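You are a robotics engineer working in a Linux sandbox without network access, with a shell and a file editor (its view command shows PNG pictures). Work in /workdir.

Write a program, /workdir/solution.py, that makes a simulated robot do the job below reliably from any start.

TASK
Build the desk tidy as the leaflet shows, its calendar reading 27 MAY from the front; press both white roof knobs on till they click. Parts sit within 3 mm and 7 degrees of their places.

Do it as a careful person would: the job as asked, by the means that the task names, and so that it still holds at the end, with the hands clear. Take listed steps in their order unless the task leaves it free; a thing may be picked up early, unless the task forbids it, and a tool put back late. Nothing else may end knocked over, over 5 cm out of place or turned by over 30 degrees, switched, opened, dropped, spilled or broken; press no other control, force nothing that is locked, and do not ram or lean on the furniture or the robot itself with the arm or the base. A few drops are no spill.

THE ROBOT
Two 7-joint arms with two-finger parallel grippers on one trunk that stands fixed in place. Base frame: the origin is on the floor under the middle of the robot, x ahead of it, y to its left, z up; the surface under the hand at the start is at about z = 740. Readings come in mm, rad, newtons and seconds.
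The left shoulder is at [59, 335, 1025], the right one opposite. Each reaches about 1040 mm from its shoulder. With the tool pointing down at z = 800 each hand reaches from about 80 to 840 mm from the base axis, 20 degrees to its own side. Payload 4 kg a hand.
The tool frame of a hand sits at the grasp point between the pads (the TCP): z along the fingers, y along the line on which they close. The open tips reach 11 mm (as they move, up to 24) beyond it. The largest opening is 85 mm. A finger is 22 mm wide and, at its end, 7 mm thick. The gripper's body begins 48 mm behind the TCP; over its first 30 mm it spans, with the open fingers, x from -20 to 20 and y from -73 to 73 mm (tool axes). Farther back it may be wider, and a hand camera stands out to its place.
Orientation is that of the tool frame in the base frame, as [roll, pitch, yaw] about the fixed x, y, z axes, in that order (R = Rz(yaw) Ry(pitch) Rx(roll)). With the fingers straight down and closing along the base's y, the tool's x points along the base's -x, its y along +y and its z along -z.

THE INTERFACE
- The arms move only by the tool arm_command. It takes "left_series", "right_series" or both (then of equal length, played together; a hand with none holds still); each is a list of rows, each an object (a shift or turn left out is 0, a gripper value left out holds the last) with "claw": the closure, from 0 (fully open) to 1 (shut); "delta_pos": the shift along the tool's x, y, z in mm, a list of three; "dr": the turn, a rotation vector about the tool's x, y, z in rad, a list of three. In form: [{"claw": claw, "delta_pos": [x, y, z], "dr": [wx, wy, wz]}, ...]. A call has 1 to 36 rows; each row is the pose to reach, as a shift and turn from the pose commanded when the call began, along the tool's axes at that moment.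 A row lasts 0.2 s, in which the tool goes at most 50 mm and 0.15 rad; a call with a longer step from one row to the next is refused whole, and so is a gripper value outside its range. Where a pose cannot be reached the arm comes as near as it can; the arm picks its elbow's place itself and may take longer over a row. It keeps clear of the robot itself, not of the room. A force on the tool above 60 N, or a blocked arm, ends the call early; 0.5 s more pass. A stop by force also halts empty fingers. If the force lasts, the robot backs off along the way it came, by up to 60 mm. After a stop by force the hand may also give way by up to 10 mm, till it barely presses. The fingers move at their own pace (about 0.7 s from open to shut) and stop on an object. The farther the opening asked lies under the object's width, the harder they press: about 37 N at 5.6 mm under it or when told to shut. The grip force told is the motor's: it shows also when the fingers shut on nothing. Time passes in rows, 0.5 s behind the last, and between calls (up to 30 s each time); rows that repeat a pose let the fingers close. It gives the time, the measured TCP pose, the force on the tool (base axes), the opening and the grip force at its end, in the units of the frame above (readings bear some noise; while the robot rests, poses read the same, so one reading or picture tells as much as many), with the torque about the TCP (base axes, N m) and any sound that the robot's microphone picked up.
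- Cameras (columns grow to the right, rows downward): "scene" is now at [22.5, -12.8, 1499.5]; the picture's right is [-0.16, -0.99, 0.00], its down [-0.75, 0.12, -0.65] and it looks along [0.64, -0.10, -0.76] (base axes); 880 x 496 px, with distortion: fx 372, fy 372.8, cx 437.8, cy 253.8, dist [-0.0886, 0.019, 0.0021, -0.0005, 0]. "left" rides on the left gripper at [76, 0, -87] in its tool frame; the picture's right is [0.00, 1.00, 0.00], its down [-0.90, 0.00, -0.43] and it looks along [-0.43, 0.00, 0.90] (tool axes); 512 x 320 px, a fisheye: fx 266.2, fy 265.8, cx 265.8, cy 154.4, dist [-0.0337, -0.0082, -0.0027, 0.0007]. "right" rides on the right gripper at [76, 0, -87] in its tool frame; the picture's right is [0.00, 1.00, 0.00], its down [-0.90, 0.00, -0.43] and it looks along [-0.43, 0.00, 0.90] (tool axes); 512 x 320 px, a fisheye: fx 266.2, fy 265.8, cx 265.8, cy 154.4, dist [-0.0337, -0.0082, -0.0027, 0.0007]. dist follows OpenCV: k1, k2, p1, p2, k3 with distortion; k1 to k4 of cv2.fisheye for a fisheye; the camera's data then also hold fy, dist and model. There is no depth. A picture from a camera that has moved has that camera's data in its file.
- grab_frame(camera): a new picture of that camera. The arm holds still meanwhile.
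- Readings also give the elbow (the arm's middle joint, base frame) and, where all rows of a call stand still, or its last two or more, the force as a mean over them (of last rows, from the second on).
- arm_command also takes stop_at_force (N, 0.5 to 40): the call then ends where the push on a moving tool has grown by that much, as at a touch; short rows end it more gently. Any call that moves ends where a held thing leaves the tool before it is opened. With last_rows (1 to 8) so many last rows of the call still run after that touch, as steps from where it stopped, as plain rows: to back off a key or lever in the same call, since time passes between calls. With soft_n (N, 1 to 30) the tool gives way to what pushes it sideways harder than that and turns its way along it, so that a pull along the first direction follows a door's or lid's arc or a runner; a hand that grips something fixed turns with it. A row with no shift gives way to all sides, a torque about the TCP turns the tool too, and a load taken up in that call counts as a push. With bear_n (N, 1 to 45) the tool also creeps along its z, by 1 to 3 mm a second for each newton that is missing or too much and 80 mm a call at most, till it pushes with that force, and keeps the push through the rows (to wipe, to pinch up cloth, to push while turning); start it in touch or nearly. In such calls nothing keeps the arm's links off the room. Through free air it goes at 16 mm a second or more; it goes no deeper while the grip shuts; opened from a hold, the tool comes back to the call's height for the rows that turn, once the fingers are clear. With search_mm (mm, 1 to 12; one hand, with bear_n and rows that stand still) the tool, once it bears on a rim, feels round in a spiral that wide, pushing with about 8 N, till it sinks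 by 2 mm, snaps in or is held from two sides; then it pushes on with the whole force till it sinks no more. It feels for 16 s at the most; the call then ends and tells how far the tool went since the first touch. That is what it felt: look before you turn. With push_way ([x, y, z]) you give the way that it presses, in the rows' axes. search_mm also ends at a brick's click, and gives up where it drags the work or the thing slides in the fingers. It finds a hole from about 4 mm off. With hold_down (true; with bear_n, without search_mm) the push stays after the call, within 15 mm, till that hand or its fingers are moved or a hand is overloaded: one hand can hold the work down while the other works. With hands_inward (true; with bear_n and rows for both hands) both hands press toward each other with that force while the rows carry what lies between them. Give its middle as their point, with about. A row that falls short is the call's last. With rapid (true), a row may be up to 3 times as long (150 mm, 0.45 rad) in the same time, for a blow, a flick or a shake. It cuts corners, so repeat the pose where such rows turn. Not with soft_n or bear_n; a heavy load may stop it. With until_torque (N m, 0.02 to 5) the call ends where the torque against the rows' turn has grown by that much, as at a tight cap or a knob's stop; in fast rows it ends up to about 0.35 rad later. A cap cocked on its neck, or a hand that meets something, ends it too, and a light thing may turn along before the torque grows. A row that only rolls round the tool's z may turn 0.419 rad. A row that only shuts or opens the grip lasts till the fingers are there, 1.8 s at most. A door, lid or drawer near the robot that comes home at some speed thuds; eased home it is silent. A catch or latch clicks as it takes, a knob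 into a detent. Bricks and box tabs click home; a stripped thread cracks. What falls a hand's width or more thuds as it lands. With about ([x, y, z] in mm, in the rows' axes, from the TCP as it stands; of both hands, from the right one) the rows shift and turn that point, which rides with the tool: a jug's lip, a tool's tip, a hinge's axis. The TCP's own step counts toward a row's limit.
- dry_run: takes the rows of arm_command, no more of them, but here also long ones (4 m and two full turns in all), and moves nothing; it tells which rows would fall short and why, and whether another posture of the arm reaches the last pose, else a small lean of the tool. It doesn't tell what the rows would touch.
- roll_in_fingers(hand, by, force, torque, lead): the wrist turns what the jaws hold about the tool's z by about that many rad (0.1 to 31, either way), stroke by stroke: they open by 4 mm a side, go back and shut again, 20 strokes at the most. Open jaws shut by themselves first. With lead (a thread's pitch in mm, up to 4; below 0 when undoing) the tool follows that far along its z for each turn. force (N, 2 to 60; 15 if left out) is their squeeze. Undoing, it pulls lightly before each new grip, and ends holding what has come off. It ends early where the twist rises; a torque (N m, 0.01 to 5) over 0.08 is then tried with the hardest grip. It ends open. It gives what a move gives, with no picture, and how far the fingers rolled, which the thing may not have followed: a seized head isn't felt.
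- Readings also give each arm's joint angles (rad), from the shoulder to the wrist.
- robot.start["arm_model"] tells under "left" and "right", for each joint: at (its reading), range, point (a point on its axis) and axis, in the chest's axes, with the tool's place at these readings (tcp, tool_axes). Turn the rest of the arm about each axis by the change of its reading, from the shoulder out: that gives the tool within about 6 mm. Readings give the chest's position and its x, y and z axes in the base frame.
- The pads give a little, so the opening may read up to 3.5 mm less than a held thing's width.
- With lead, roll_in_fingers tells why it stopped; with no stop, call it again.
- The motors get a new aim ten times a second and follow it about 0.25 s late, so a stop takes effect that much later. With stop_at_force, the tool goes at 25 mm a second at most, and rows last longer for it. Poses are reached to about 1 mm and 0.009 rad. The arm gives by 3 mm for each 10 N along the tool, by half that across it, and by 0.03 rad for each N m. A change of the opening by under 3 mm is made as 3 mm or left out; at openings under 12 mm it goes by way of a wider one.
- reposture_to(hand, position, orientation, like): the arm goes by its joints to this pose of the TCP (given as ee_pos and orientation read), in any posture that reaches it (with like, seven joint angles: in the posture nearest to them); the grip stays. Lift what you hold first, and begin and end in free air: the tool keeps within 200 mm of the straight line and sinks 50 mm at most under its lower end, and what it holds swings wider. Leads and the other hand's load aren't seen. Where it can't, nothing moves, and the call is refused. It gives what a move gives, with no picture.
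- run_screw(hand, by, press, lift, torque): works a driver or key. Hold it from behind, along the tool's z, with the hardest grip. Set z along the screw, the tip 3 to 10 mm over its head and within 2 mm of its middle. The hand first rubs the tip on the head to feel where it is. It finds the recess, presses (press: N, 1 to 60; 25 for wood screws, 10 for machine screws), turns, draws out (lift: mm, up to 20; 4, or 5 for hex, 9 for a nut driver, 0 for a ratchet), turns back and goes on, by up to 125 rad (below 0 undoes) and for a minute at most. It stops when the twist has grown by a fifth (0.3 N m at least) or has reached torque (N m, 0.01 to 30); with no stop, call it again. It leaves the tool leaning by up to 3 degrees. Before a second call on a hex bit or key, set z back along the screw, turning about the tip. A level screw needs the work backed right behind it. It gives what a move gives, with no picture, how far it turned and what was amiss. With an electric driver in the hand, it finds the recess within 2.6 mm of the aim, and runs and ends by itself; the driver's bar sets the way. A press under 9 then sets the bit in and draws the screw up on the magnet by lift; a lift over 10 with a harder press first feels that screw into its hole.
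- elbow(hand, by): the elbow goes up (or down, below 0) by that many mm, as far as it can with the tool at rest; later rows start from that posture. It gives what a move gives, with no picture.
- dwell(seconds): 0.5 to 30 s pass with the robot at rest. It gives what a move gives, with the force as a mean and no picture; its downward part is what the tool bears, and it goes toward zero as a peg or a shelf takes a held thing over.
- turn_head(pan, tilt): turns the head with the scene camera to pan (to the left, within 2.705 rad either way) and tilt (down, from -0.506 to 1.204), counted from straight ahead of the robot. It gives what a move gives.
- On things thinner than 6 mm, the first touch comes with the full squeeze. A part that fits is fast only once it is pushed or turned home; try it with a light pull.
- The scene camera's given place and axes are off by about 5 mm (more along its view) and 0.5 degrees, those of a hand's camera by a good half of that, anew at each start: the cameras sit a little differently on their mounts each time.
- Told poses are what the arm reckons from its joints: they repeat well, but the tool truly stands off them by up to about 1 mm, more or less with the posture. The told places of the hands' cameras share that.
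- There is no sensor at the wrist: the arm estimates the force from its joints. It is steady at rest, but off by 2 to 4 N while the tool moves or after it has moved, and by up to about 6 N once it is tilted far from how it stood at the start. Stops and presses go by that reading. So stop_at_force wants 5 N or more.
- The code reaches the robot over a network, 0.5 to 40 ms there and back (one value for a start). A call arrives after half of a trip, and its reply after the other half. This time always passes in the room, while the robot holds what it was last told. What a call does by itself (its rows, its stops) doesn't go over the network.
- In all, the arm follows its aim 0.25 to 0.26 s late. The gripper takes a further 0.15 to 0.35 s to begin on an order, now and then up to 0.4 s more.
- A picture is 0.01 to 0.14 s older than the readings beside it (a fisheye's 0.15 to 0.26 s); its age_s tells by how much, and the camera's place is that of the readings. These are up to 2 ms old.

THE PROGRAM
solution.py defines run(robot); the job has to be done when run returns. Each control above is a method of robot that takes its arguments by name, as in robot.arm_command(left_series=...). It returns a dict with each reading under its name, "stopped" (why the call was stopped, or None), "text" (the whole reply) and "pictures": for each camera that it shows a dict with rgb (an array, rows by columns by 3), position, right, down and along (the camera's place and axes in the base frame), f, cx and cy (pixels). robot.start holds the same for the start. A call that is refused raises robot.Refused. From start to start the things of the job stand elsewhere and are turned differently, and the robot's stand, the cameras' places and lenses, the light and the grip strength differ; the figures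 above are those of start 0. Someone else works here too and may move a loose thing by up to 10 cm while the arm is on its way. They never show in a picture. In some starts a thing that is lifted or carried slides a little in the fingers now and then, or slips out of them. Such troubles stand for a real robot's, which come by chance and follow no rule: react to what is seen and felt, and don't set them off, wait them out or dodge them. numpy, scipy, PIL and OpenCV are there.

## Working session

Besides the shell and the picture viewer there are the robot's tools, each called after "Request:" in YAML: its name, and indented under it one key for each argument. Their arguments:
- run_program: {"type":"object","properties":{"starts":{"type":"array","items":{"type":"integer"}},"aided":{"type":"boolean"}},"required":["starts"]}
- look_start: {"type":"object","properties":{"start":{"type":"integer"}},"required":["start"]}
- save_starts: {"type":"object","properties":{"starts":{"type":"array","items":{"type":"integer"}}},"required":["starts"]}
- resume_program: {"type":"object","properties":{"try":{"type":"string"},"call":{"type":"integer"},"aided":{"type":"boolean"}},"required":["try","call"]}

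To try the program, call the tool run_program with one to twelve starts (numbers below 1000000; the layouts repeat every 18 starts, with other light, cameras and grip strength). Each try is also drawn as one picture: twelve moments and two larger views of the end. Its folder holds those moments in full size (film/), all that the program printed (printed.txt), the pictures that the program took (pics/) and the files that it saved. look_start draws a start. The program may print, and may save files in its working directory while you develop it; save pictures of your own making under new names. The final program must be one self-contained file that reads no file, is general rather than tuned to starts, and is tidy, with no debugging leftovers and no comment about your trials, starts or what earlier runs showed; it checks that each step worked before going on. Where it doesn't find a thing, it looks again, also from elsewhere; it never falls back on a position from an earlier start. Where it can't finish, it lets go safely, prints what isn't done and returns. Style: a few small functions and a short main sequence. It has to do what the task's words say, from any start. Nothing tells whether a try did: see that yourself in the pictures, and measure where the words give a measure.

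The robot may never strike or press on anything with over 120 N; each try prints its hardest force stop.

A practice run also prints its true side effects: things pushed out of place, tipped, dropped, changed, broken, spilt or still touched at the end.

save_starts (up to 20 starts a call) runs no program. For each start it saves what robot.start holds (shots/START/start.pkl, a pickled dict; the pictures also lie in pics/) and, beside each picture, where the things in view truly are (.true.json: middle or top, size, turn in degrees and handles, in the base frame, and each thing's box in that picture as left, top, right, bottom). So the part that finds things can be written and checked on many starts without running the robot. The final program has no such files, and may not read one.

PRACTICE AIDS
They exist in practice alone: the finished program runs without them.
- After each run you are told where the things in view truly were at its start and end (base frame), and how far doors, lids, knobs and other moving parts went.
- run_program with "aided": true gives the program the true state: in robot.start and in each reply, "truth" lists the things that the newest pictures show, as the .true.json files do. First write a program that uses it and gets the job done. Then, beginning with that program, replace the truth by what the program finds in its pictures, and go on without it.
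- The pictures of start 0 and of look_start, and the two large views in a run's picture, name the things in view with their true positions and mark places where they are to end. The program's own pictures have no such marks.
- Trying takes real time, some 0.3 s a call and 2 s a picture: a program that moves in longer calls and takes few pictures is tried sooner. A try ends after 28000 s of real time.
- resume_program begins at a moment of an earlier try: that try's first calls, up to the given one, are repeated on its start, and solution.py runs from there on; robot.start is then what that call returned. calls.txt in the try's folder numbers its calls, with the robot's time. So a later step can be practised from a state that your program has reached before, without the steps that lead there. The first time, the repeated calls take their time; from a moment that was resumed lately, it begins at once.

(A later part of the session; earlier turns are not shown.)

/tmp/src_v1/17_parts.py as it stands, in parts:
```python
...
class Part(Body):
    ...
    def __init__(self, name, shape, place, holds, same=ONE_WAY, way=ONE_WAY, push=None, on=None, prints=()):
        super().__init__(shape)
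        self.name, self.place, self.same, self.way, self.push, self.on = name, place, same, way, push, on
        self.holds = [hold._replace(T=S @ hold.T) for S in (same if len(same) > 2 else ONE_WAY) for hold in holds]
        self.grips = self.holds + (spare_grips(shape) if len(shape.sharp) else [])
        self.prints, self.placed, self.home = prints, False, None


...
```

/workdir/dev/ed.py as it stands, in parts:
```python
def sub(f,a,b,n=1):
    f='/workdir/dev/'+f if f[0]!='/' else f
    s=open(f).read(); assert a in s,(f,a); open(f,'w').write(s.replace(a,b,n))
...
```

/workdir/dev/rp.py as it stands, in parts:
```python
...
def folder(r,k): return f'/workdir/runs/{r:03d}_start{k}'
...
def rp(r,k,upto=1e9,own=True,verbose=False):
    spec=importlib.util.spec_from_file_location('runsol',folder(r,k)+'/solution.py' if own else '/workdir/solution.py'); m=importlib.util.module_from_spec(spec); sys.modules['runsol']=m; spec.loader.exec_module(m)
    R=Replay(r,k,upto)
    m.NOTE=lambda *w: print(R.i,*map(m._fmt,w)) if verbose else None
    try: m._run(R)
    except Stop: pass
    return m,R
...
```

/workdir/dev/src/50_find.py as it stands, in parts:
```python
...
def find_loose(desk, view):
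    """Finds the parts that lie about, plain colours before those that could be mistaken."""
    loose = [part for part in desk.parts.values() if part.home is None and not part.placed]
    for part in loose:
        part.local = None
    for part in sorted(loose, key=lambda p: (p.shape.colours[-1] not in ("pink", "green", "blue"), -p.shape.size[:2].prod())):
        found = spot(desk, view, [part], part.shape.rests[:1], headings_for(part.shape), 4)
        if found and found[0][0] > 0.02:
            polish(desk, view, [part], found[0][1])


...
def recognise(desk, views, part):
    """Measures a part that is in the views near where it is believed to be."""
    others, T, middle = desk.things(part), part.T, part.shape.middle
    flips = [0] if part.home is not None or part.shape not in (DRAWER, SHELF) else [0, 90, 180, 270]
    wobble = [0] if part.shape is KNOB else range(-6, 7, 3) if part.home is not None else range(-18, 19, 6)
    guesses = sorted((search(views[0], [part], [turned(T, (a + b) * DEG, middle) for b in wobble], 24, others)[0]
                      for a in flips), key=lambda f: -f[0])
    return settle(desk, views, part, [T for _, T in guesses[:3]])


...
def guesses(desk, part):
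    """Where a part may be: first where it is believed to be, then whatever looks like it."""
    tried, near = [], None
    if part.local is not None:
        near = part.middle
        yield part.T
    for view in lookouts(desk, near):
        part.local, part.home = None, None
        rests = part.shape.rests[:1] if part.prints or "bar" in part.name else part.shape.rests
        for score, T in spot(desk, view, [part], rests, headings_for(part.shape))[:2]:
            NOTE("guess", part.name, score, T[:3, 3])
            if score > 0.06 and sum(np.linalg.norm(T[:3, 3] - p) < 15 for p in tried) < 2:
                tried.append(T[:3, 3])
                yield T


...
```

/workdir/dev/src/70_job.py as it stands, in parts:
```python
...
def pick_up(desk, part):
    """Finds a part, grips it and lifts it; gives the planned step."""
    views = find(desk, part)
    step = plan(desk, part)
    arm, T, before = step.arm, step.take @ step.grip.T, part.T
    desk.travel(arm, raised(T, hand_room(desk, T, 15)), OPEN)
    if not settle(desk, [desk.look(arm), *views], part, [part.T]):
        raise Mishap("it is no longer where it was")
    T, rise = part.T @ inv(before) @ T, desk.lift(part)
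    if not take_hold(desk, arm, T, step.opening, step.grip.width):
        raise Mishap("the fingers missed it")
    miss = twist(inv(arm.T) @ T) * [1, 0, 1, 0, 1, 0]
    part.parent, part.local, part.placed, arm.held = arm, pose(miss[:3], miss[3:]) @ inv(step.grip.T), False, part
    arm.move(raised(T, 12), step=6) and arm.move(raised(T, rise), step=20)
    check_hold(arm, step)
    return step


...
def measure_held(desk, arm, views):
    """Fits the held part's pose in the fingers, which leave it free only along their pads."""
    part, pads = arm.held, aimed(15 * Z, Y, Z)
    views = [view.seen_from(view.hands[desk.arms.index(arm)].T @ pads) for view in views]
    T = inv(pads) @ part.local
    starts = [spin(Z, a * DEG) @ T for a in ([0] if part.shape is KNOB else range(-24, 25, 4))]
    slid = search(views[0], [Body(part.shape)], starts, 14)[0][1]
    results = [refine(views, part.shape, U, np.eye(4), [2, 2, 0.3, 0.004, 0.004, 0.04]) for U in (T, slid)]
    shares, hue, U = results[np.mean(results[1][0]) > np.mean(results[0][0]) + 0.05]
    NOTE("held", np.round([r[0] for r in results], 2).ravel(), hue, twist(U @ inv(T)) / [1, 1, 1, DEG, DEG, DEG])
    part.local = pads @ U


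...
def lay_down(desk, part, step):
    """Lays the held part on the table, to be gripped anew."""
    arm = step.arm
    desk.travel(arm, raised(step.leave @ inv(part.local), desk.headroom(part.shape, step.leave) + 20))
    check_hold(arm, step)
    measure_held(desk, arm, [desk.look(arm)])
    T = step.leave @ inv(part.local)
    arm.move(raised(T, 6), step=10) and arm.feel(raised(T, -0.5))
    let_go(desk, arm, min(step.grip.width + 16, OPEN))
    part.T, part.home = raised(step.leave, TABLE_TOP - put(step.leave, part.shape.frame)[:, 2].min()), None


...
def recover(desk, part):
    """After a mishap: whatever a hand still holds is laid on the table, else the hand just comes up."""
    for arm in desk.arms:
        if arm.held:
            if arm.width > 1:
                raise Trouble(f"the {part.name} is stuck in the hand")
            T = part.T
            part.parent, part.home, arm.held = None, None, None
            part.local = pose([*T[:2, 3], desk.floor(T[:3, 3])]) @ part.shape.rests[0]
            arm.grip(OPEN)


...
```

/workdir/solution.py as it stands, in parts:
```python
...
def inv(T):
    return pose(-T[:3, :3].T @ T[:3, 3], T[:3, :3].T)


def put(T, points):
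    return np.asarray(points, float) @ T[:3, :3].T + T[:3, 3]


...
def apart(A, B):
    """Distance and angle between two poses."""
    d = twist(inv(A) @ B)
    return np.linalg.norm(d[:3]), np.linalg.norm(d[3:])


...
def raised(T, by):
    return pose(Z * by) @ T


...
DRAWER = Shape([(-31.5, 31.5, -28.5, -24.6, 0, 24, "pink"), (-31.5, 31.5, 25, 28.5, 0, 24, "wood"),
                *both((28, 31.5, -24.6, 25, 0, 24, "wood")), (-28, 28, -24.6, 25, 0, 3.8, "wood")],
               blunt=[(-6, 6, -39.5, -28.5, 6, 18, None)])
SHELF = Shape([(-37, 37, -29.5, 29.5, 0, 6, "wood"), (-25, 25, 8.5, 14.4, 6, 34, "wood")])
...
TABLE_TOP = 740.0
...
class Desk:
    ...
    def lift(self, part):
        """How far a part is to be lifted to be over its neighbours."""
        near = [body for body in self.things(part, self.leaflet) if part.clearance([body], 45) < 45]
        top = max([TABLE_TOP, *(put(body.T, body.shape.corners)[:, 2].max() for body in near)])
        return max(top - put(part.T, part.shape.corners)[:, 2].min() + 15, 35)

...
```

```bash
cd /workdir/runs && for k in 0 1 5; do echo "--- $k"; grep -v '^ ' 012_start$k/log.txt | cut -c1-200 | head -50; done; cd ../dev; python3 rp.py 12 0 40 60
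```

```text
--- 0
19@68 tidy [0.91] [582.57 -35.28 753.31] 154.27
19@68 tidy [0.76] [582.59 -35.29 753.34] -25.76
19@68 mount left 5 [-0.04  2.26  0.16 -0.31 -0.34 -0.13]
35@101 tidy [0.96] [582.46 -35.86 752.89] 154.55
35@101 tidy [0.79] [582.48 -35.85 752.9 ] -25.42
35@101 mount right 5 [-0.92  0.79  1.23 -0.04 -0.15 -0.1 ]
35@101 ===== back wall
41@108 shares [array([0.88, 0.72])]
41@108 settle back wall 0.72 0.96 1
41@108 plan back wall right 1 20.90 slack 3 w 6 tilts [40. 40.]
44@113 shares [array([0.84, 0.87, 0.75])]
44@113 settle back wall 0.75 0.96 1
47@118 grip 6 6.00
49@120 STOPPED arm_command stopped in row 2 (right hand): the held thing left the tool; the commanded pose is now the measured one
56@127 shares [array([0.14, 0.14])]
56@127 settle back wall 0.14 0.07 1
59@130 guess back wall 0.02 [ 456.96 -104.02  743.  ]
59@130 guess back wall 0.02 [ 454.01 -104.02  743.  ]
62@140 guess back wall 0.24 [ 832.03 -329.38  749.  ]
68@149 shares [array([0.25, 0.31])]
68@149 settle back wall 0.25 0.29 1
68@149 guess back wall 0.24 [ 828.17 -329.38  749.  ]
74@154 shares [array([0.23, 0.25])]
74@154 settle back wall 0.23 0.41 1
77@160 guess back wall 0.01 [ 290.48 -110.52  743.  ]
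77@160 guess back wall 0.01 [290.59 -66.91 743.  ]
80@168 guess back wall 0.04 [ 314.8  -259.85  743.  ]
80@168 guess back wall 0.04 [ 243.7  -249.08  743.  ]
83@174 guess back wall 0.06 [ 402.12 -268.04  743.  ]
89@181 shares [array([0.12, 0.09])]
89@181 settle back wall 0.09 0.20 1
89@181 guess back wall 0.06 [ 458.   -234.38  743.  ]
92@184 guess back wall 0.10 [ 723.68 -202.07  749.  ]
98@193 shares [array([0.15, 0.13])]
98@193 settle back wall 0.13 0.29 1
98@193 guess back wall 0.10 [ 723.68 -202.07  749.  ]
104@198 shares [array([0.09, 0.09])]
104@198 settle back wall 0.09 0.29 1
107@202 guess back wall 0.02 [358.31 -54.92 743.  ]
107@202 guess back wall 0.02 [357.52  37.32 743.  ]
110@208 guess back wall 0.02 [ 402.84 -126.05  743.  ]
110@208 guess back wall 0.02 [405.92 -99.08 743.  ]
113@213 guess back wall 0.07 [ 747.38 -297.45  749.  ]
119@221 shares [array([0.2 , 0.35])]
119@221 settle back wall 0.20 0.39 1
119@221 guess back wall 0.07 [ 747.38 -297.45  749.  ]
125@226 shares [array([0.44, 0.4 ])]
125@226 settle back wall 0.40 0.02 1
128@229 guess back wall 0.06 [355.54 139.85 743.  ]
135@242 shares [array([0.07, 0.06])]
--- 1
19@64 tidy [0.92] [472.92  -3.13 753.5 ] 5.24
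19@64 tidy [0.75] [472.93  -3.12 753.55] -174.85
19@64 mount left 5 [ 2.38  0.39  3.84 -0.03  0.01  0.18]
35@100 tidy [0.88] [472.82  -4.13 754.  ] 5.71
35@100 tidy [0.71] [472.86  -4.11 754.17] -174.26
35@100 mount right 5 [ 0.71  0.73  1.42  0.08  0.31 -0.15]
35@100 ===== back wall
41@114 shares [array([0.89, 0.9 ])]
41@114 settle back wall 0.89 0.98 1
41@114 plan back wall right 1 12.50 slack 0 w 6 tilts [0. 0.]
44@118 shares [array([0.84, 0.88, 0.9 ])]
44@118 settle back wall 0.84 0.98 1
47@123 grip 6 5.90
55@134 tidy [0.94] [472.56  -4.17 753.58] 5.64
59@142 tidy [0.94] [472.59  -4.13 753.54] 5.64
61@143 side [0.78] [-0.13  0.67 -0.65]
61@143 CRASH Traceback (most recent call last):
TypeError: list indices must be integers or slices, not numpy.bool

61@143 END real 191.18
--- 5
19@72 tidy [0.78] [540.2  -94.87 753.28] 49.85
19@72 tidy [0.96] [540.18 -94.88 753.25] -130.09
19@72 mount left 5 [-0.44 -1.76  1.56 -0.02 -0.1   0.  ]
35@106 tidy [0.9] [540.41 -95.38 752.64] -130.17
35@106 tidy [0.73] [540.39 -95.38 752.63] 49.84
35@106 mount right 5 [-1.09  2.34  0.24  0.11  0.18 -0.2 ]
35@106 ===== back wall
41@113 shares [array([0.87, 0.8 ])]
41@113 settle back wall 0.80 0.95 1
41@113 plan back wall right 1 13.90 slack 0 w 6 tilts [15. 15.]
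44@117 shares [array([0.89, 0.85, 0.81])]
44@117 settle back wall 0.81 0.95 1
47@122 grip 6 5.90
57@137 tidy [0.99] [540.4  -95.61 752.41] -130.25
63@149 tidy [1.] [540.4  -95.56 752.58] -130.24
65@150 side [0.85] [-0.23  0.29  0.61]
65@150 CRASH Traceback (most recent call last):
TypeError: list indices must be integers or slices, not numpy.bool

65@150 END real 209.45
40 grab_frame right   
41 reposture_to right  [784.6 -56.5 870.5] [-176.6   39.9  -86.3] w85.2 F[ 1.8 -0.5  2.5] 
42 dwell    
43 grab_frame right   
44 arm_command right 2 [783.2 -56.9 869.9] [-175.6   39.8  -85.5] w23.2 F[ 1.3 -0.5  1.2] 
45 arm_command right 8 [783.7 -57.  831.2] [-175.6   39.9  -85.5] w23.2 F[ 1.4 -0.4  1.7] 
46 arm_command right 1 [783.7 -57.  831.3] [-175.7   39.9  -85.6] w6.0 F[ 1.1 -0.3  2. ] 
47 arm_command right 2 [783.7 -56.9 843.7] [-175.6   39.8  -85.5] w6.0 F[ 0.9 -0.5 -1.1] 
48 arm_command right 2 [783.3 -56.7 866.9] [-175.6   39.9  -85.5] w0.0 F[ 1.8 -1.8  1.6] stopped in row 2 (right hand):
49 arm_command right 1 [783.4 -56.7 867.2] [-175.6   39.9  -85.5] w85.2 F[ 1.8 -1.7  1.4] 
50 reposture_to right  [ 783.8 -119.6  903.1] [-163.8    3.8  -53.2] w85.2 F[2.1 0.8 0.9] 
51 dwell    
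52 grab_frame right   
53 arm_command right 2 [ 748.3 -155.4  912.4] [-163.9    3.9  -53.2] w85.2 F[2.2 1.  0. ] 
54 dwell    
55 grab_frame right   
56 reposture_to right  [ 757.3 -123.1  928.3] [-164.3    3.9  -73.1] w85.2 F[2.2 0.5 1.3] 
57 dwell    
58 grab_frame right   
59 reposture_to right  [718.8  15.8 922.7] [151.7  -6.7  67.9] w85.2 F[2.  2.1 0. ] 
```

```bash
cd /workdir/dev && python3 - <<'EOF'
from ed import *
sub('src/70_job.py',"results[np.mean(results[1][0]) > np.mean(results[0][0]) + 0.05]","results[int(np.mean(results[1][0]) > np.mean(results[0][0]) + 0.05)]")
sub('src/17_parts.py','''self.placed, self.home = prints, False, None
''','''self.placed, self.home, self.origin = prints, False, None, None

    @property
    def racked(self):
        """Whether it stands in the holder that it came in."""
        return self.home is not None and np.dot(apart(self.T, self.home), [1, 70]) < 30
''')
sub('src/50_find.py',"[0] if part.home is not None or part.shape not in (DRAWER, SHELF) else [0, 90, 180, 270]","[0, 90, 180, 270] if part.shape in (DRAWER, SHELF) else [0]")
sub('src/50_find.py',"if part.home is not None else range(-18","if part.racked else range(-18")
sub('src/50_find.py',"part.local, part.home = None, None","part.local = None")
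sub('src/50_find.py',"""        yield part.T
    for view""","""        yield part.T
    if part.origin is not None:
        yield part.origin
    for view""")
sub('src/60_plan.py',"part.home is None and not part.placed","not part.racked and not part.placed")
sub('src/70_job.py',"part.T, part.home = raised(step.leave, TABLE_TOP - put(step.leave, part.shape.frame)[:, 2].min()), None","part.T = raised(step.leave, TABLE_TOP - put(step.leave, part.shape.frame)[:, 2].min())")
sub('src/70_job.py',"part.parent, part.home, arm.held = None, None, None","part.parent, arm.held = None, None")
sub('src/70_job.py',"    T, rise = part.T @ inv(before) @ T, desk.lift(part)\n","    T, rise, part.origin = part.T @ inv(before) @ T, desk.lift(part), part.T\n")
EOF
./build.sh tail.py; cat >> rp.py <<'EOF'
EOF
cp ../solution.py /tmp/s.py; python3 - <<'EOF'
import shutil
from rp import *
shutil.copy('/workdir/solution.py',folder(12,5)+'/solution.py')
m,R=rp(12,5,verbose=True)
from tv import draw,grid,save
L=R.frames['set_in']; desk,part,arm=L['desk'],L['part'],L['arm']
print(part.middle)
EOF
```

```text
19 tidy [0.78] [540.2  -94.87 753.28] 49.85
19 tidy [0.96] [540.18 -94.88 753.25] -130.09
19 mount left 5 [-0.44 -1.76  1.56 -0.02 -0.1   0.  ]
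35 tidy [0.9] [540.41 -95.38 752.64] -130.17
35 tidy [0.73] [540.39 -95.38 752.63] 49.84
35 mount right 5 [-1.09  2.34  0.24  0.11  0.18 -0.2 ]
35 ===== back wall
41 shares [array([0.87, 0.8 ])]
41 settle back wall 0.80 0.95 1
41 plan back wall right 1 13.90 slack 0 w 6 tilts [15. 15.]
44 shares [array([0.89, 0.85, 0.81])]
44 settle back wall 0.81 0.95 1
47 grip 6 5.90
57 tidy [0.99] [540.4  -95.61 752.41] -130.25
63 tidy [1.] [540.4  -95.56 752.58] -130.24
65 side [0.85] [-0.23  0.29  0.61]
65 held [0.88 0.71 0.88 0.71] 0.98 [ 0.4   0.33  0.24  0.07 -0.04 -0.21]
[ 558.78 -112.08  807.3 ]
```

Request:
run_program:
  starts: [0,1,5,6,7,8]
  aided: true

```text
start 0: the program ran to its end; ended at 245 s after 126 calls; force stops 0; side effects: none; picture: runs/013_start0/film.png
truly, at the start (base frame, mm): desk tidy base middle [582.0, -36.0, 746.0], turned 154.0 degrees; tidy back wall middle [788.0, -48.0, 783.0], turned -88.0 degrees; tall inner wall middle [735.0, 291.0, 798.0], turned -78.0 degrees; tall inner wall middle [762.0, 167.0, 798.0], turned -78.0 degrees; end wall middle [716.0, 380.0, 783.0], turned -78.0 degrees; end wall middle [744.0, 251.0, 783.0], turned -78.0 degrees; front panel middle [632.0, 330.0, 779.0], turned 102.0 degrees; front panel middle [654.0, 232.0, 779.0], turned -78.0 degrees; pen divider middle [753.0, 208.0, 779.0], turned -78.0 degrees; pen divider middle [725.0, 337.0, 779.0], turned -78.0 degrees; little drawer middle [474.0, -411.0, 752.0], turned 178.0 degrees; calendar shelf middle [436.0, -309.0, 757.0], turned 172.0 degrees; green month bar middle [495.0, -209.0, 746.0], turned -139.0 degrees; blue month bar middle [776.0, -400.0, 752.0], turned -6.0 degrees; white month bar middle [749.0, -456.0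, 752.0], turned -179.0 degrees; pink date cube middle [616.0, -178.0, 758.0], turned -104.0 degrees
truly, at the end (base frame, mm): desk tidy base middle [582.0, -36.0, 746.0], turned 154.0 degrees; tidy back wall middle [743.0, -49.0, 756.0], turned -87.0 degrees; tall inner wall middle [735.0, 291.0, 798.0], turned -78.0 degrees; tall inner wall middle [762.0, 167.0, 798.0], turned -78.0 degrees; end wall middle [716.0, 380.0, 783.0], turned -78.0 degrees; end wall middle [744.0, 251.0, 783.0], turned -78.0 degrees; front panel middle [632.0, 330.0, 779.0], turned 102.0 degrees; front panel middle [654.0, 232.0, 779.0], turned -78.0 degrees; pen divider middle [753.0, 208.0, 779.0], turned -78.0 degrees; pen divider middle [725.0, 337.0, 779.0], turned -78.0 degrees; little drawer middle [474.0, -411.0, 752.0], turned 178.0 degrees; calendar shelf middle [436.0, -309.0, 757.0], turned 172.0 degrees; green month bar middle [495.0, -209.0, 746.0], turned -139.0 degrees; blue month bar middle [776.0, -400.0, 752.0], turned -6.0 degrees; white month bar middle [749.0, -456.0, 752.0], turned -179.0 degrees; pink date cube middle [616.0, -178.0, 758.0], turned -104.0 degrees
back wall: it slipped out of the fingers; trying again
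Stopped: there is no way to grip and place the back wall
Not done: back wall, left tall wall, right tall wall, left end wall, right end wall, left front panel, right front panel, left divider, right divider, drawer, shelf, green bar, blue bar, white bar, pink cube, cream cube, roof, left knob, right knob, flower

start 1: the program ran to its end; ended at 387 s after 237 calls; force stops 0; side effects: none; picture: runs/013_start1/film.png
truly, at the start (base frame, mm): desk tidy base middle [472.0, -4.0, 746.0], turned 5.0 degrees; tidy back wall middle [668.0, -60.0, 783.0], turned -87.0 degrees; tall inner wall middle [601.0, 281.0, 798.0], turned -91.0 degrees; tall inner wall middle [599.0, 155.0, 798.0], turned -91.0 degrees; end wall middle [603.0, 372.0, 783.0], turned -91.0 degrees; end wall middle [601.0, 240.0, 783.0], turned -91.0 degrees; front panel middle [511.0, 343.0, 779.0], turned 89.0 degrees; front panel middle [509.0, 243.0, 779.0], turned -91.0 degrees; pen divider middle [600.0, 196.0, 779.0], turned -91.0 degrees; pen divider middle [602.0, 328.0, 779.0], turned -91.0 degrees; little drawer middle [752.0, -423.0, 756.0], turned -97.0 degrees; calendar shelf middle [323.0, -364.0, 757.0], turned -10.0 degrees; green month bar middle [544.0, -146.0, 746.0], turned 51.0 degrees; blue month bar middle [439.0, -180.0, 746.0], turned -75.0 degrees; white month bar middle [859.0, -222.0, 746.0], turned 101.0 degrees; pink date cube middle [655.0, -575.0, 758.0], turned -48.0 degrees
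truly, at the end (base frame, mm): desk tidy base middle [399.0, 19.0, 746.0], turned -84.0 degrees; tidy back wall middle [423.0, 21.0, 784.0], turned 96.0 degrees; tall inner wall middle [394.0, 56.0, 799.0], turned -84.0 degrees; tall inner wall middle [402.0, -19.0, 799.0], turned -84.0 degrees; end wall middle [603.0, 372.0, 783.0], turned -91.0 degrees; end wall middle [601.0, 240.0, 783.0], turned -91.0 degrees; front panel middle [510.0, 343.0, 779.0], turned 89.0 degrees; front panel middle [509.0, 243.0, 779.0], turned -91.0 degrees; pen divider middle [600.0, 196.0, 779.0], turned -91.0 degrees; pen divider middle [602.0, 328.0, 779.0], turned -91.0 degrees; little drawer middle [752.0, -423.0, 756.0], turned -97.0 degrees; calendar shelf middle [323.0, -364.0, 757.0], turned -10.0 degrees; green month bar middle [544.0, -146.0, 746.0], turned 51.0 degrees; blue month bar middle [439.0, -180.0, 746.0], turned -75.0 degrees; white month bar middle [859.0, -222.0, 746.0], turned 101.0 degrees; pink date cube middle [655.0, -575.0, 758.0], turned -48.0 degrees
Stopped: the left end wall is not to be found
Not done: left end wall, right end wall, left front panel, right front panel, left divider, right divider, drawer, shelf, green bar, blue bar, white bar, pink cube, cream cube, roof, left knob, right knob, flower

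start 5: the program ran to its end; ended at 991 s after 671 calls; force stops 0; side effects: none; picture: runs/013_start5/film.png
truly, at the start (base frame, mm): desk tidy base middle [540.0, -95.0, 746.0], turned -130.0 degrees; tidy back wall middle [740.0, -86.0, 783.0], turned -88.0 degrees; tall inner wall middle [695.0, 256.0, 798.0], turned -81.0 degrees; tall inner wall middle [715.0, 131.0, 798.0], turned -81.0 degrees; end wall middle [680.0, 345.0, 783.0], turned -81.0 degrees; end wall middle [701.0, 215.0, 783.0], turned -81.0 degrees; front panel middle [594.0, 300.0, 779.0], turned 99.0 degrees; front panel middle [610.0, 201.0, 779.0], turned -81.0 degrees; pen divider middle [709.0, 171.0, 779.0], turned -81.0 degrees; pen divider middle [687.0, 302.0, 779.0], turned -81.0 degrees; little drawer middle [544.0, -582.0, 752.0], turned -173.0 degrees; calendar shelf middle [667.0, -615.0, 757.0], turned 6.0 degrees; green month bar middle [341.0, -507.0, 746.0], turned -85.0 degrees; blue month bar middle [872.0, -293.0, 746.0], turned 180.0 degrees; white month bar middle [870.0, -524.0, 746.0], turned -17.0 degrees; pink date cube middle [409.0, -395.0, 758.0], turned -95.0 degrees
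truly, at the end (base frame, mm): desk tidy base middle [480.0, 3.0, 746.0], turned -91.0 degrees; tidy back wall middle [504.0, 3.0, 784.0], turned 89.0 degrees; tall inner wall middle [479.0, 41.0, 799.0], turned -91.0 degrees; tall inner wall middle [479.0, -34.0, 799.0], turned -91.0 degrees; end wall middle [480.0, 112.0, 784.0], turned -91.0 degrees; end wall middle [478.0, -105.0, 784.0], turned -91.0 degrees; front panel middle [455.0, 85.0, 788.0], turned 90.0 degrees; front panel middle [453.0, -77.0, 788.0], turned -90.0 degrees; pen divider middle [478.0, -71.0, 788.0], turned -91.0 degrees; pen divider middle [480.0, 78.0, 788.0], turned -91.0 degrees; little drawer middle [465.0, 4.0, 765.0], turned -90.0 degrees; calendar shelf middle [472.0, 3.0, 796.0], turned -91.0 degrees; green month bar middle [474.0, 4.0, 791.0], turned 89.0 degrees; blue month bar middle [890.0, -268.0, 746.0], turned -122.0 degrees; white month bar middle [870.0, -524.0, 746.0], turned -17.0 degrees; pink date cube middle [409.0, -395.0, 758.0], turned -95.0 degrees
blue bar: the fingers missed it; trying again
blue bar: the right arm has no free way; trying again
blue bar: the right arm has no free way; trying again
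blue bar: the right arm has no free way; trying again
blue bar: the right arm has no free way; trying again
blue bar: the right arm has no free way; trying again
Stopped: there is no way to grip and place the blue bar
Not done: blue bar, white bar, pink cube, cream cube, roof, left knob, right knob, flower

start 6: the program ran to its end; ended at 1023 s after 639 calls; force stops 0; side effects: none; picture: runs/013_start6/film.png
truly, at the start (base frame, mm): desk tidy base middle [576.0, -10.0, 746.0], turned -167.0 degrees; tidy back wall middle [822.0, 31.0, 783.0], turned -84.0 degrees; tall inner wall middle [720.0, 350.0, 798.0], turned -120.0 degrees; tall inner wall middle [657.0, 240.0, 798.0], turned -120.0 degrees; end wall middle [765.0, 428.0, 783.0], turned -120.0 degrees; end wall middle [700.0, 314.0, 783.0], turned -120.0 degrees; front panel middle [670.0, 448.0, 779.0], turned 60.0 degrees; front panel middle [620.0, 361.0, 779.0], turned -120.0 degrees; pen divider middle [678.0, 276.0, 779.0], turned -120.0 degrees; pen divider middle [743.0, 390.0, 779.0], turned -120.0 degrees; little drawer middle [953.0, -305.0, 752.0], turned 175.0 degrees; calendar shelf middle [831.0, -474.0, 757.0], turned 97.0 degrees; green month bar middle [487.0, -293.0, 746.0], turned -14.0 degrees; blue month bar middle [742.0, 7.0, 746.0], turned -94.0 degrees; white month bar middle [556.0, -471.0, 746.0], turned 170.0 degrees; pink date cube middle [664.0, -184.0, 764.0], turned 108.0 degrees
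truly, at the end (base frame, mm): desk tidy base middle [480.0, 2.0, 746.0], turned -88.0 degrees; tidy back wall middle [504.0, 3.0, 784.0], turned 92.0 degrees; tall inner wall middle [478.0, 40.0, 799.0], turned -87.0 degrees; tall inner wall middle [481.0, -36.0, 799.0], turned -87.0 degrees; end wall middle [475.0, 111.0, 784.0], turned -87.0 degrees; end wall middle [484.0, -106.0, 784.0], turned -88.0 degrees; front panel middle [451.0, 82.0, 788.0], turned 93.0 degrees; front panel middle [458.0, -80.0, 788.0], turned -88.0 degrees; pen divider middle [483.0, -72.0, 788.0], turned -88.0 degrees; pen divider middle [476.0, 76.0, 788.0], turned 93.0 degrees; little drawer middle [466.0, 1.0, 765.0], turned -87.0 degrees; calendar shelf middle [832.0, -473.0, 757.0], turned 97.0 degrees; green month bar middle [487.0, -293.0, 746.0], turned -14.0 degrees; blue month bar middle [742.0, 7.0, 746.0], turned -94.0 degrees; white month bar middle [556.0, -471.0, 746.0], turned 170.0 degrees; pink date cube middle [664.0, -184.0, 764.0], turned 108.0 degrees
back wall: it is no longer where it was; trying again
shelf: the fingers missed it; trying again
shelf: the fingers missed it; trying again
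shelf: the fingers missed it; trying again
shelf: the fingers missed it; trying again
shelf: the fingers missed it; trying again
shelf: the fingers missed it; trying again
shelf: the fingers missed it; trying again
shelf: the fingers missed it; trying again
shelf: the fingers missed it; trying again
shelf: the fingers missed it; trying again
Stopped: the shelf would not go in its place
Not done: shelf, green bar, blue bar, white bar, pink cube, cream cube, roof, left knob, right knob, flower

start 7: the program ran to its end; ended at 433 s after 270 calls; force stops 0; side effects: none; picture: runs/013_start7/film.png
truly, at the start (base frame, mm): desk tidy base middle [479.0, 92.0, 746.0], turned -177.0 degrees; tidy back wall middle [687.0, 47.0, 783.0], turned -93.0 degrees; tall inner wall middle [593.0, 407.0, 798.0], turned -64.0 degrees; tall inner wall middle [649.0, 293.0, 798.0], turned -64.0 degrees; end wall middle [554.0, 488.0, 783.0], turned -64.0 degrees; end wall middle [611.0, 370.0, 783.0], turned -64.0 degrees; front panel middle [484.0, 420.0, 779.0], turned 116.0 degrees; front panel middle [528.0, 330.0, 779.0], turned -64.0 degrees; pen divider middle [630.0, 330.0, 779.0], turned -64.0 degrees; pen divider middle [573.0, 449.0, 779.0], turned -64.0 degrees; little drawer middle [567.0, -213.0, 758.0], turned -82.0 degrees; calendar shelf middle [513.0, -37.0, 757.0], turned -161.0 degrees; green month bar middle [500.0, -470.0, 746.0], turned 113.0 degrees; blue month bar middle [531.0, -137.0, 752.0], turned -1.0 degrees; white month bar middle [725.0, -264.0, 749.0], turned -4.0 degrees; pink date cube middle [416.0, -337.0, 761.0], turned 34.0 degrees
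truly, at the end (base frame, mm): desk tidy base middle [395.0, 57.0, 746.0], turned -97.0 degrees; tidy back wall middle [419.0, 53.0, 784.0], turned -97.0 degrees; tall inner wall middle [399.0, 94.0, 799.0], turned -97.0 degrees; tall inner wall middle [389.0, 19.0, 799.0], turned -97.0 degrees; end wall middle [554.0, 488.0, 783.0], turned -64.0 degrees; end wall middle [611.0, 370.0, 783.0], turned -64.0 degrees; front panel middle [484.0, 420.0, 779.0], turned 116.0 degrees; front panel middle [528.0, 330.0, 779.0], turned -64.0 degrees; pen divider middle [630.0, 330.0, 779.0], turned -64.0 degrees; pen divider middle [573.0, 449.0, 779.0], turned -64.0 degrees; little drawer middle [567.0, -213.0, 758.0], turned -82.0 degrees; calendar shelf middle [513.0, -37.0, 757.0], turned -161.0 degrees; green month bar middle [500.0, -470.0, 746.0], turned 113.0 degrees; blue month bar middle [531.0, -137.0, 752.0], turned -1.0 degrees; white month bar middle [725.0, -264.0, 749.0], turned -4.0 degrees; pink date cube middle [416.0, -337.0, 761.0], turned 34.0 degrees
Stopped: the left end wall is not to be found
Not done: left end wall, right end wall, left front panel, right front panel, left divider, right divider, drawer, shelf, green bar, blue bar, white bar, pink cube, cream cube, roof, left knob, right knob, flower

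start 8: the program ran to its end; ended at 796 s after 512 calls; force stops 0; side effects: none; picture: runs/013_start8/film.png
truly, at the start (base frame, mm): desk tidy base middle [472.0, 38.0, 746.0], turned -138.0 degrees; tidy back wall middle [728.0, 64.0, 783.0], turned -88.0 degrees; tall inner wall middle [572.0, 399.0, 798.0], turned -107.0 degrees; tall inner wall middle [535.0, 278.0, 798.0], turned -107.0 degrees; end wall middle [598.0, 485.0, 783.0], turned -107.0 degrees; end wall middle [560.0, 359.0, 783.0], turned -107.0 degrees; front panel middle [501.0, 483.0, 779.0], turned 73.0 degrees; front panel middle [472.0, 387.0, 779.0], turned -107.0 degrees; pen divider middle [547.0, 317.0, 779.0], turned -107.0 degrees; pen divider middle [586.0, 443.0, 779.0], turned -107.0 degrees; little drawer middle [627.0, -247.0, 758.0], turned -155.0 degrees; calendar shelf middle [498.0, -447.0, 757.0], turned -11.0 degrees; green month bar middle [745.0, -415.0, 746.0], turned 107.0 degrees; blue month bar middle [446.0, -255.0, 746.0], turned -55.0 degrees; white month bar middle [496.0, -327.0, 749.0], turned -156.0 degrees; pink date cube middle [564.0, -124.0, 764.0], turned 33.0 degrees
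truly, at the end (base frame, mm): desk tidy base middle [459.0, 30.0, 746.0], turned -100.0 degrees; tidy back wall middle [483.0, 27.0, 784.0], turned 80.0 degrees; tall inner wall middle [465.0, 68.0, 799.0], turned -99.0 degrees; tall inner wall middle [452.0, -6.0, 799.0], turned -100.0 degrees; end wall middle [476.0, 137.0, 784.0], turned -99.0 degrees; end wall middle [440.0, -76.0, 784.0], turned -100.0 degrees; front panel middle [447.0, 114.0, 788.0], turned 81.0 degrees; front panel middle [420.0, -45.0, 788.0], turned -99.0 degrees; pen divider middle [446.0, -43.0, 788.0], turned -99.0 degrees; pen divider middle [471.0, 104.0, 788.0], turned -99.0 degrees; little drawer middle [516.0, -84.0, 762.0], turned 155.0 degrees; calendar shelf middle [498.0, -447.0, 757.0], turned -11.0 degrees; green month bar middle [745.0, -415.0, 746.0], turned 107.0 degrees; blue month bar middle [446.0, -255.0, 746.0], turned -55.0 degrees; white month bar middle [496.0, -327.0, 749.0], turned -156.0 degrees; pink date cube middle [564.0, -125.0, 764.0], turned 33.0 degrees
right front panel: it is no longer where it was; trying again
drawer: the right arm was stopped: stopped (right hand): the held thing left the tool; the commanded pose is now the measured one; trying again
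drawer: the fingers missed it; trying again
drawer: it is no longer where it was; trying again
drawer: the right arm was stopped: stopped (right hand): the held thing left the tool; the commanded pose is now the measured one; trying again
Stopped: the drawer is stuck in the hand
Not done: drawer, shelf, green bar, blue bar, white bar, pink cube, cream cube, roof, left knob, right knob, flower
```

```bash
cd /workdir/runs; sed -n '/===== back/,$p' 013_start5/log.txt | grep -v ' tidy \| shares ' | sed 's/stopped in row \([0-9]*\).*/STOP\1/' | cut -c1-150 | head -150
```

```text
35@106 ===== back wall
41@114 settle back wall 0.80 0.95 1
41@114 plan back wall right 1 14.00 slack 0 w 6 tilts [15. 15.]
44@118 settle back wall 0.83 0.95 1
47@123 grip 6 5.90
65@153 side [0.92] [-0.08  0.5   0.34]
65@153 held [0.85 0.67 0.85 0.67] 0.98 [ 0.25 -0.28  0.08  0.11 -0.13  0.07]
67@158 lower (0,0) 0.31 [-2.3 -0.9  5.9] None
75@164 side [0.96 0.83] [-0.26  0.71  0.74]
75@164 SITS back wall 0.83 [-0.12  0.04  0.09  0.04  0.11  0.06]
75@164 drag 9 gaps [40, 33, 63] [480.23   0.43 -89.94]
75@164 dragging right 11 11 -21.78
82@182 grip 6 5.90
91@193 SITS back wall 0.85 [-0.34  0.44 -0.39  0.28  0.18 -0.09]
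91@193 drag 1 gaps [59] [479.94   1.34 -89.43]
91@193 ===== left tall wall
98@205 settle left tall wall 0.80 0.77 1
98@205 plan left tall wall left 1 12.50 slack 0 w 6 tilts [0. 0.]
101@211 settle left tall wall 0.79 0.77 1
104@216 grip 6 5.90
120@236 side [0.93 0.81] [ 0.97 -0.66 -0.37]
120@236 held [0.77 0.79 0.77 0.8 ] 0.87 [ 0.4   4.71 -0.07 -0.21 -0.08  0.2 ]
125@239 side [0.98 0.81] [ 1.11 -0.36 -0.56]
125@239 held [0.78 0.81 0.78 0.81] 0.87 [ 0.06  0.    0.03 -0.06 -0.01  0.06]
128@249 lower (0,0) 0.81 [-1.6  0.5  5.9] None
136@256 side [0.95 0.77 0.92] [ 0.93 -0.56 -0.29]
136@256 SITS left tall wall 0.88 [ 0.21  0.38 -0.03  0.48  0.02  0.03]
136@256 ===== right tall wall
143@270 settle right tall wall 0.86 0.93 1
143@270 plan right tall wall left 1 13.10 slack 0 w 6 tilts [0. 0.]
146@275 settle right tall wall 0.86 0.93 1
149@281 grip 6 5.90
163@297 side [0.98 0.72 0.88] [ 1.28 -0.24 -0.78]
163@297 held [0.69 0.74 0.7  0.74] 0.81 [-0.71 -0.65 -0.01 -0.09 -0.12 -0.43]
166@307 lower (0,0) 1.08 [-1.3  0.7  6.7] None
174@314 side [0.99 0.79 0.83 0.76] [ 1.12  0.44 -1.63]
174@314 SITS right tall wall 0.85 [ 0.08  0.02  0.49 -0.07 -0.12  0.3 ]
174@314 ===== left end wall
181@324 settle left end wall 0.82 0.28 1
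181@324 plan left end wall left 1 12.50 slack 0 w 6 tilts [0. 0.]
184@329 settle left end wall 0.82 0.28 1
187@334 grip 6 5.90
203@354 side [0.96 0.91 0.79 0.93] [ 0.8  -0.04 -0.85]
203@354 held [0.79 0.76 0.77 0.74] 0.28 [-0.38  0.24 -0.2  -0.27  0.12  0.07]
205@363 lower (0,0) 6.80 [-1.  -0.4 -1.1] STOP36
207@365 lower (0.80,0.00) 0.30 [-1.3  3.1  5. ] None
215@372 side [0.97 0.83 0.77 0.92 0.73] [ 0.75  1.07 -1.67]
215@372 SITS left end wall 0.79 [ 0.12  0.07 -0.36 -0.33 -0.16  0.24]
215@372 ===== right end wall
222@384 settle right end wall 0.85 0.57 1
222@384 plan right end wall left 1 12.50 slack 0 w 6 tilts [0. 0.]
225@389 settle right end wall 0.85 0.57 1
228@393 grip 6 5.90
244@411 side [0.97 0.7  0.98 0.94 1.  ] [ 1.25  0.59 -0.93]
244@411 held [0.54 0.64 0.54 0.64] 0.18 [-2.58 -0.4   0.03  0.03 -0.09 -0.31]
246@417 lower (0,0) 35.79 [-0.4 -0.6  2.4] STOP26
248@420 lower (0.80,0.00) 35.99 [-0.2  0.8  0.9] STOP5
250@422 lower (0.00,0.80) 35.29 [-0.7  0.   0. ] STOP5
252@425 lower (-0.80,0.00) 35.69 [-0.8 -1.5  1.4] STOP5
254@427 lower (-0.00,-0.80) 35.89 [ 0.3 -0.3  3.1] STOP5
256@430 lower (1.30,0.00) 35.98 [-0.8  0.1  1.5] STOP5
258@432 lower (0.92,0.92) 36.18 [-0.4  0.6  1.5] STOP5
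260@435 lower (0.00,1.30) 35.98 [0.1 0.  1.5] STOP5
262@438 lower (-0.92,0.92) 35.78 [ 0.2 -2.1  2.2] STOP6
264@440 lower (-1.30,0.00) 35.88 [ 0.2 -0.1  1.6] STOP5
266@442 lower (-0.92,-0.92) 35.98 [-1.   0.1  1.4] STOP5
268@445 lower (-0.00,-1.30) 35.78 [-0.4  0.6  1.5] STOP5
270@448 lower (0.92,-0.92) 36.07 [-1.5  0.5  2.7] STOP5
272@450 lower (2.20,0.00) 35.79 [ 0.4 -0.3  1.1] STOP6
274@453 lower (1.78,1.29) 35.89 [-0.6  0.7  1.5] STOP5
276@455 lower (0.68,2.09) 35.99 [ 0.4  0.  -0.2] STOP6
278@460 lower (-0.68,2.09) 1.56 [-0.7 -0.7  7.4] None
280@462 lower (-1.78,1.29) 1.85 [-0.3 -1.3  6.3] None
282@464 lower (-2.20,0.00) 1.45 [-0.1  0.2  7.6] None
290@471 side [0.97 0.79 0.57 0.72 0.79 0.8 ] [ 0.81  0.38 -0.18]
290@471 SITS right end wall 0.79 [ 0.54 -0.01  0.2  -0.08 -0.38  0.91]
290@471 ===== left front panel
299@483 settle left front panel 0.63 0.68 1
299@483 plan left front panel left 1 12.80 slack 0 w 6 tilts [1. 0.]
302@488 settle left front panel 0.64 0.67 1
305@493 grip 6 5.90
319@508 side [0.98 0.85 0.81 0.81 0.67 0.77] [ 0.08 -0.58 -0.49]
319@508 held [0.85 0.71 0.85 0.72] 0.88 [ 0.15  3.53 -0.07 -0.   -0.19 -0.18]
324@511 side [0.97 0.82 0.81 0.78 0.67 0.73] [ 0.33 -0.66 -0.39]
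324@511 held [0.82 0.72 0.82 0.72] 0.88 [-0.06 -0.14  0.    0.08 -0.09  0.04]
327@522 lower (0,0) 0.99 [-1.8  1.   8.6] None
335@529 side [0.98 0.84 0.79 0.78 0.6  0.78 0.61] [ 0.2  -0.76 -0.25]
335@529 SITS left front panel 0.71 [-0.56 -0.29 -0.61  0.04 -0.03  0.3 ]
335@529 ===== right front panel
342@538 settle right front panel 0.88 0.90 1
342@538 plan right front panel left 1 12.60 slack 0 w 6 tilts [0. 0.]
345@542 settle right front panel 0.74 0.90 1
348@546 grip 6 5.90
359@558 travel right 1 15.13 18
364@564 side [0.99 0.84 0.69 0.68 0.5  0.87 0.6 ] [-0.32  0.16 -0.73]
364@564 held [0.89 0.7  0.89 0.7 ] 0.80 [ 0.15 -0.13 -0.   -0.   -0.16 -0.11]
367@575 lower (0,0) 1.27 [-0.7  1.9  6.5] None
375@582 side [0.99 0.86 0.7  0.64 0.47 0.81 0.65 0.59] [-0.66  0.43 -1.2 ]
375@582 SITS right front panel 0.69 [-0.76  0.24 -0.54  0.25  0.56 -0.  ]
375@582 ===== left divider
375@582 travel right 1 13.87 18
382@592 settle left divider 0.79 0.42 1
382@592 plan left divider left 1 14.40 slack 0 w 6 tilts [15. 15.]
385@597 settle left divider 0.70 0.43 1
388@602 grip 6 5.90
403@619 side [0.86 0.81 0.88 0.89 0.86 0.93 0.84 0.81] [ 0.67 -0.01 -0.84]
403@619 held [0.82 0.66 0.82 0.67] 0.72 [ 0.32 -0.92 -0.01 -0.22 -0.27 -0.07]
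406@629 lower (0,0) 0.02 [-0.8  1.5  6.2] None
414@636 side [0.92 0.82 0.89 0.88 0.68 0.91 0.81 0.77 0.53] [ 0.91 -0.13 -0.53]
414@636 SITS left divider 0.79 [-0.16  1.07 -0.13 -0.13 -0.24  0.62]
414@636 ===== right divider
421@645 settle right divider 0.74 0.58 1
421@645 plan right divider left 1 14.40 slack 0 w 6 tilts [1. 0.]
424@649 settle right divider 0.71 0.58 1
427@654 grip 6 5.90
443@671 side [0.98 0.63 0.97 0.7  0.98 0.85 0.   0.8  1.  ] [ 0.97  0.29 -1.17]
443@671 held [0.83 0.72 0.83 0.73] 0.75 [-0.01  3.69 -0.01  0.16  0.18 -0.39]
448@675 side [0.98 0.65 0.93 0.7  0.92 0.86 0.   0.79 1.  ] [ 0.76  0.95 -1.27]
448@675 held [0.83 0.71 0.83 0.71] 0.73 [ 0.06 -0.2   0.01  0.11  0.08  0.11]
451@684 lower (0,0) 0.65 [-2.2  1.4  3.4] None
459@691 side [0.97 0.72 0.83 0.77 0.72 0.85 0.67 0.83 1.   0.83] [ 0.79 -0.61 -0.38]
459@691 SITS right divider 0.86 [-0.27  0.15 -0.95 -0.39  0.22  0.29]
459@691 ===== drawer
466@702 settle drawer 0.94 0.75 3
466@702 plan drawer right 1 12.40 slack 0 w 3.90 tilts [0. 0.]
469@706 settle drawer 0.93 0.72 1
472@711 grip 3.90 3.90
481@722 travel left 1 14.82 18
486@730 side [0.97 0.82 0.77 0.7  0.8  0.84 0.85 0.82 0.89 0.86] [-1.11  0.54 -0.62]
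486@730 held [0.84 0.81 0.84 0.81] 0.59 [ 0.37 -0.3   0.15 -0.02 -0.3   0.04]
489@742 lower (0,0) -0.12 [-0.1  0.9  4.3] None
497@749 side [0.97 0.89 0.76 0.78 0.72 0.83 0.91 0.75 0.86 0.86 0.48] [-1.38  0.53 -0.08]
497@749 SITS drawer 0.73 [-0.59  0.25  0.16  0.34  0.34  0.14]
497@749 ===== shelf
505@760 settle shelf 0.90 0.95 3
505@760 plan shelf right 1 13.40 slack 0 w 5.90 tilts [0. 0.]
508@764 settle shelf 0.89 0.93 1
511@769 grip 5.90 5.90
527@796 side [0.95 0.79 0.77 0.69 0.91 0.85 0.9  0.79 0.79 0.89 0.74] [0.19 0.09 0.69]
527@796 held [0.86 0.78 0.86 0.78] 0.84 [ 0.   -0.17  0.01  0.   -0.21  0.28]
529@801 lower (0,0) 57.63 [0.5 0.1 0.9] STOP17
531@803 lower (0.80,0.00) 57.62 [ 0.1  0.3 -1.3] STOP5
533@810 lower (0.00,0.80) 1.30 [-0.5 -0.9  6. ] None
542@826 push [ 0.12 -0.47 -0.66] None
549@832 SITS shelf 0.78 [ 0.19  0.36 -0.02 -0.    0.04 -0.1 ]
549@832 ===== green bar
557@842 settle green bar 0.94 0.88 1
557@842 plan green bar right 1 12.90 slack 0 w 12 tilts [15. 15.]
560@846 settle green bar 0.93 0.86 1
563@850 grip 12 12.10
```

```bash
cd /workdir/runs && cat > ../dev/lg.sh <<'EOF'
#!/bin/bash
# lg.sh run start from [to-pattern]
sed -n "/===== $3/,/${4:-END real}/p" /workdir/runs/$(printf %03d $1)_start$2/log.txt | grep -v "${X:- tidy \| shares \| side }" | sed 's/stopped in row \([0-9]*\).*/STOP\1/; s/stopped.*: the held.*/LEFT/; s/  */ /g' | cut -c1-140
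EOF
chmod +x ../dev/lg.sh; grep -h "END real" 013_*/log.txt; ../dev/lg.sh 13 5 "green bar" | head -40; echo; ../dev/lg.sh 13 6 "shelf" | head -14;  echo; ../dev/lg.sh 13 8 "drawer" | head -50; echo;  ../dev/lg.sh 13 0 "back" | head -20
```

```text
126@244 END real 379.96
237@387 END real 686.94
671@991 END real 1732.88
639@1023 END real 1569.00
270@433 END real 763.35
512@796 END real 1365.59
549@832 ===== green bar
557@842 settle green bar 0.94 0.88 1
557@842 plan green bar right 1 12.90 slack 0 w 12 tilts [15. 15.]
560@846 settle green bar 0.93 0.86 1
563@850 grip 12 12.10
581@877 held [0.77 0.76 0.77 0.75] 0.66 [ 0.2 1.67 0.06 0.02 -0.07 0.99]
583@884 lower (0,0) -0.07 [1.2 0.5 3.6] None
592@902 push [ 0.23 -2.63 -0.4 ] None
599@908 SITS green bar 0.92 [-0.74 0.64 0.39 1.29 -0.19 0.01]
599@908 ===== blue bar
607@918 settle blue bar 0.93 0.90 1
607@918 plan blue bar right 2 41.50 slack -30 w 72.00 tilts [53. 35. 0. 0.]
612@927 settle blue bar 0.93 0.90 1
615@932 grip 72.00 12.50
615@932 missed None 3.69
625@943 settle blue bar 0.11 0.30 1
631@948 settle blue bar 0.08 0.31 1
634@952 guess blue bar 0.38 [ 890.43 -268.04 746. ]
640@958 settle blue bar 0.93 0.93 1
640@958 plan blue bar right 2 32.00 slack 0 w 12.00 tilts [35. 35. 0. 0.]
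646@964 settle blue bar 0.96 0.92 1
646@964 plan blue bar right 2 31.50 slack 0 w 12.00 tilts [35. 35. 0. 0.]
652@969 settle blue bar 0.90 0.91 1
652@969 plan blue bar right 2 31.30 slack 0 w 12.00 tilts [35. 35. 0. 0.]
658@975 settle blue bar 0.98 0.92 1
658@975 plan blue bar right 2 31.40 slack 0 w 12.00 tilts [35. 35. 0. 0.]
664@980 settle blue bar 0.94 0.92 1
664@980 plan blue bar right 2 31.30 slack 0 w 12.00 tilts [35. 35. 0. 0.]
670@986 settle blue bar 0.95 0.92 1
671@991 END real 1732.88

496@809 ===== shelf
503@822 settle shelf 0.83 0.91 3
503@822 plan shelf right 2 26.70 slack 0 w 74.00 tilts [20. 20. 0. 0.]
506@827 settle shelf 0.84 0.92 1
509@833 grip 74.00 49.60
509@833 missed None 1.29
517@842 settle shelf 0.86 0.89 3
517@842 plan shelf right 2 26.60 slack 0 w 74.00 tilts [20. 20. 0. 0.]
520@847 settle shelf 0.86 0.90 1
523@853 grip 74.00 49.60
523@853 missed None -0.15
531@862 settle shelf 0.83 0.88 3
531@862 plan shelf right 2 26.60 slack 0 w 74.00 tilts [20. 20. 0. 0.]
534@868 settle shelf 0.81 0.89 1

439@702 ===== drawer
446@712 settle drawer 0.90 0.64 3
446@712 plan drawer right 1 12.50 slack 0 w 3.90 tilts [0. 0.]
449@717 settle drawer 0.83 0.59 1
452@722 grip 3.90 3.90
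456@726 STOPPED reposture_to LEFT
464@735 settle drawer 0.17 0.49 3
470@740 settle drawer 0.00 0.01 3
473@744 guess drawer 0.56 [554.11 -6.3 764. ]
479@753 settle drawer 0.94 0.93 3
479@753 plan drawer right 3 48.60 slack 0 w 68.00 tilts [20. 70. 20. 70. 0. 0.]
482@757 settle drawer 0.91 0.94 1
485@763 grip 68.00 58.90
485@763 missed None 6.66
493@770 settle drawer 0.47 0.91 3
493@770 plan drawer right 3 49.20 slack 0 w 68.00 tilts [16. 70. 35. 55. 0. 0.]
496@774 settle drawer 0.23 0.92 1
502@778 settle drawer 0.91 0.94 3
502@778 plan drawer right 3 49.10 slack 0 w 68.00 tilts [20. 70. 35. 55. 0. 0.]
505@781 settle drawer 0.90 0.95 1
508@786 grip 68.00 68.20
511@792 SOUND ['thud']
511@792 STOPPED reposture_to LEFT
512@796 END real 1365.59

35@101 ===== back wall
41@107 settle back wall 0.82 0.96 1
41@107 plan back wall right 1 20.80 slack 3 w 6 tilts [40. 40.]
44@112 settle back wall 0.84 0.96 1
47@117 grip 6 6.00
49@120 STOPPED arm_command STOP2
56@126 settle back wall 0.21 0.47 1
62@138 settle back wall 0.11 0.34 1
65@141 guess back wall 0.29 [779.24 -59.27 743. ]
71@150 settle back wall 0.29 0.95 1
71@150 guess back wall 0.27 [779.24 -59.27 743. ]
77@155 settle back wall 0.45 0.95 1
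80@159 guess back wall 0.23 [772.93 -51.04 743. ]
80@159 guess back wall 0.21 [710.93 -46.85 743. ]
86@167 settle back wall 0.39 0.89 1
89@173 guess back wall 0.25 [707.82 -52.68 743. ]
95@184 settle back wall 0.40 0.89 1
95@184 guess back wall 0.25 [707.35 -52.85 743. ]
98@189 guess back wall 0.03 [ 314.2 -291.82 743. ]
98@189 guess back wall 0.02 [ 403.37 -233.71 743. ]
```

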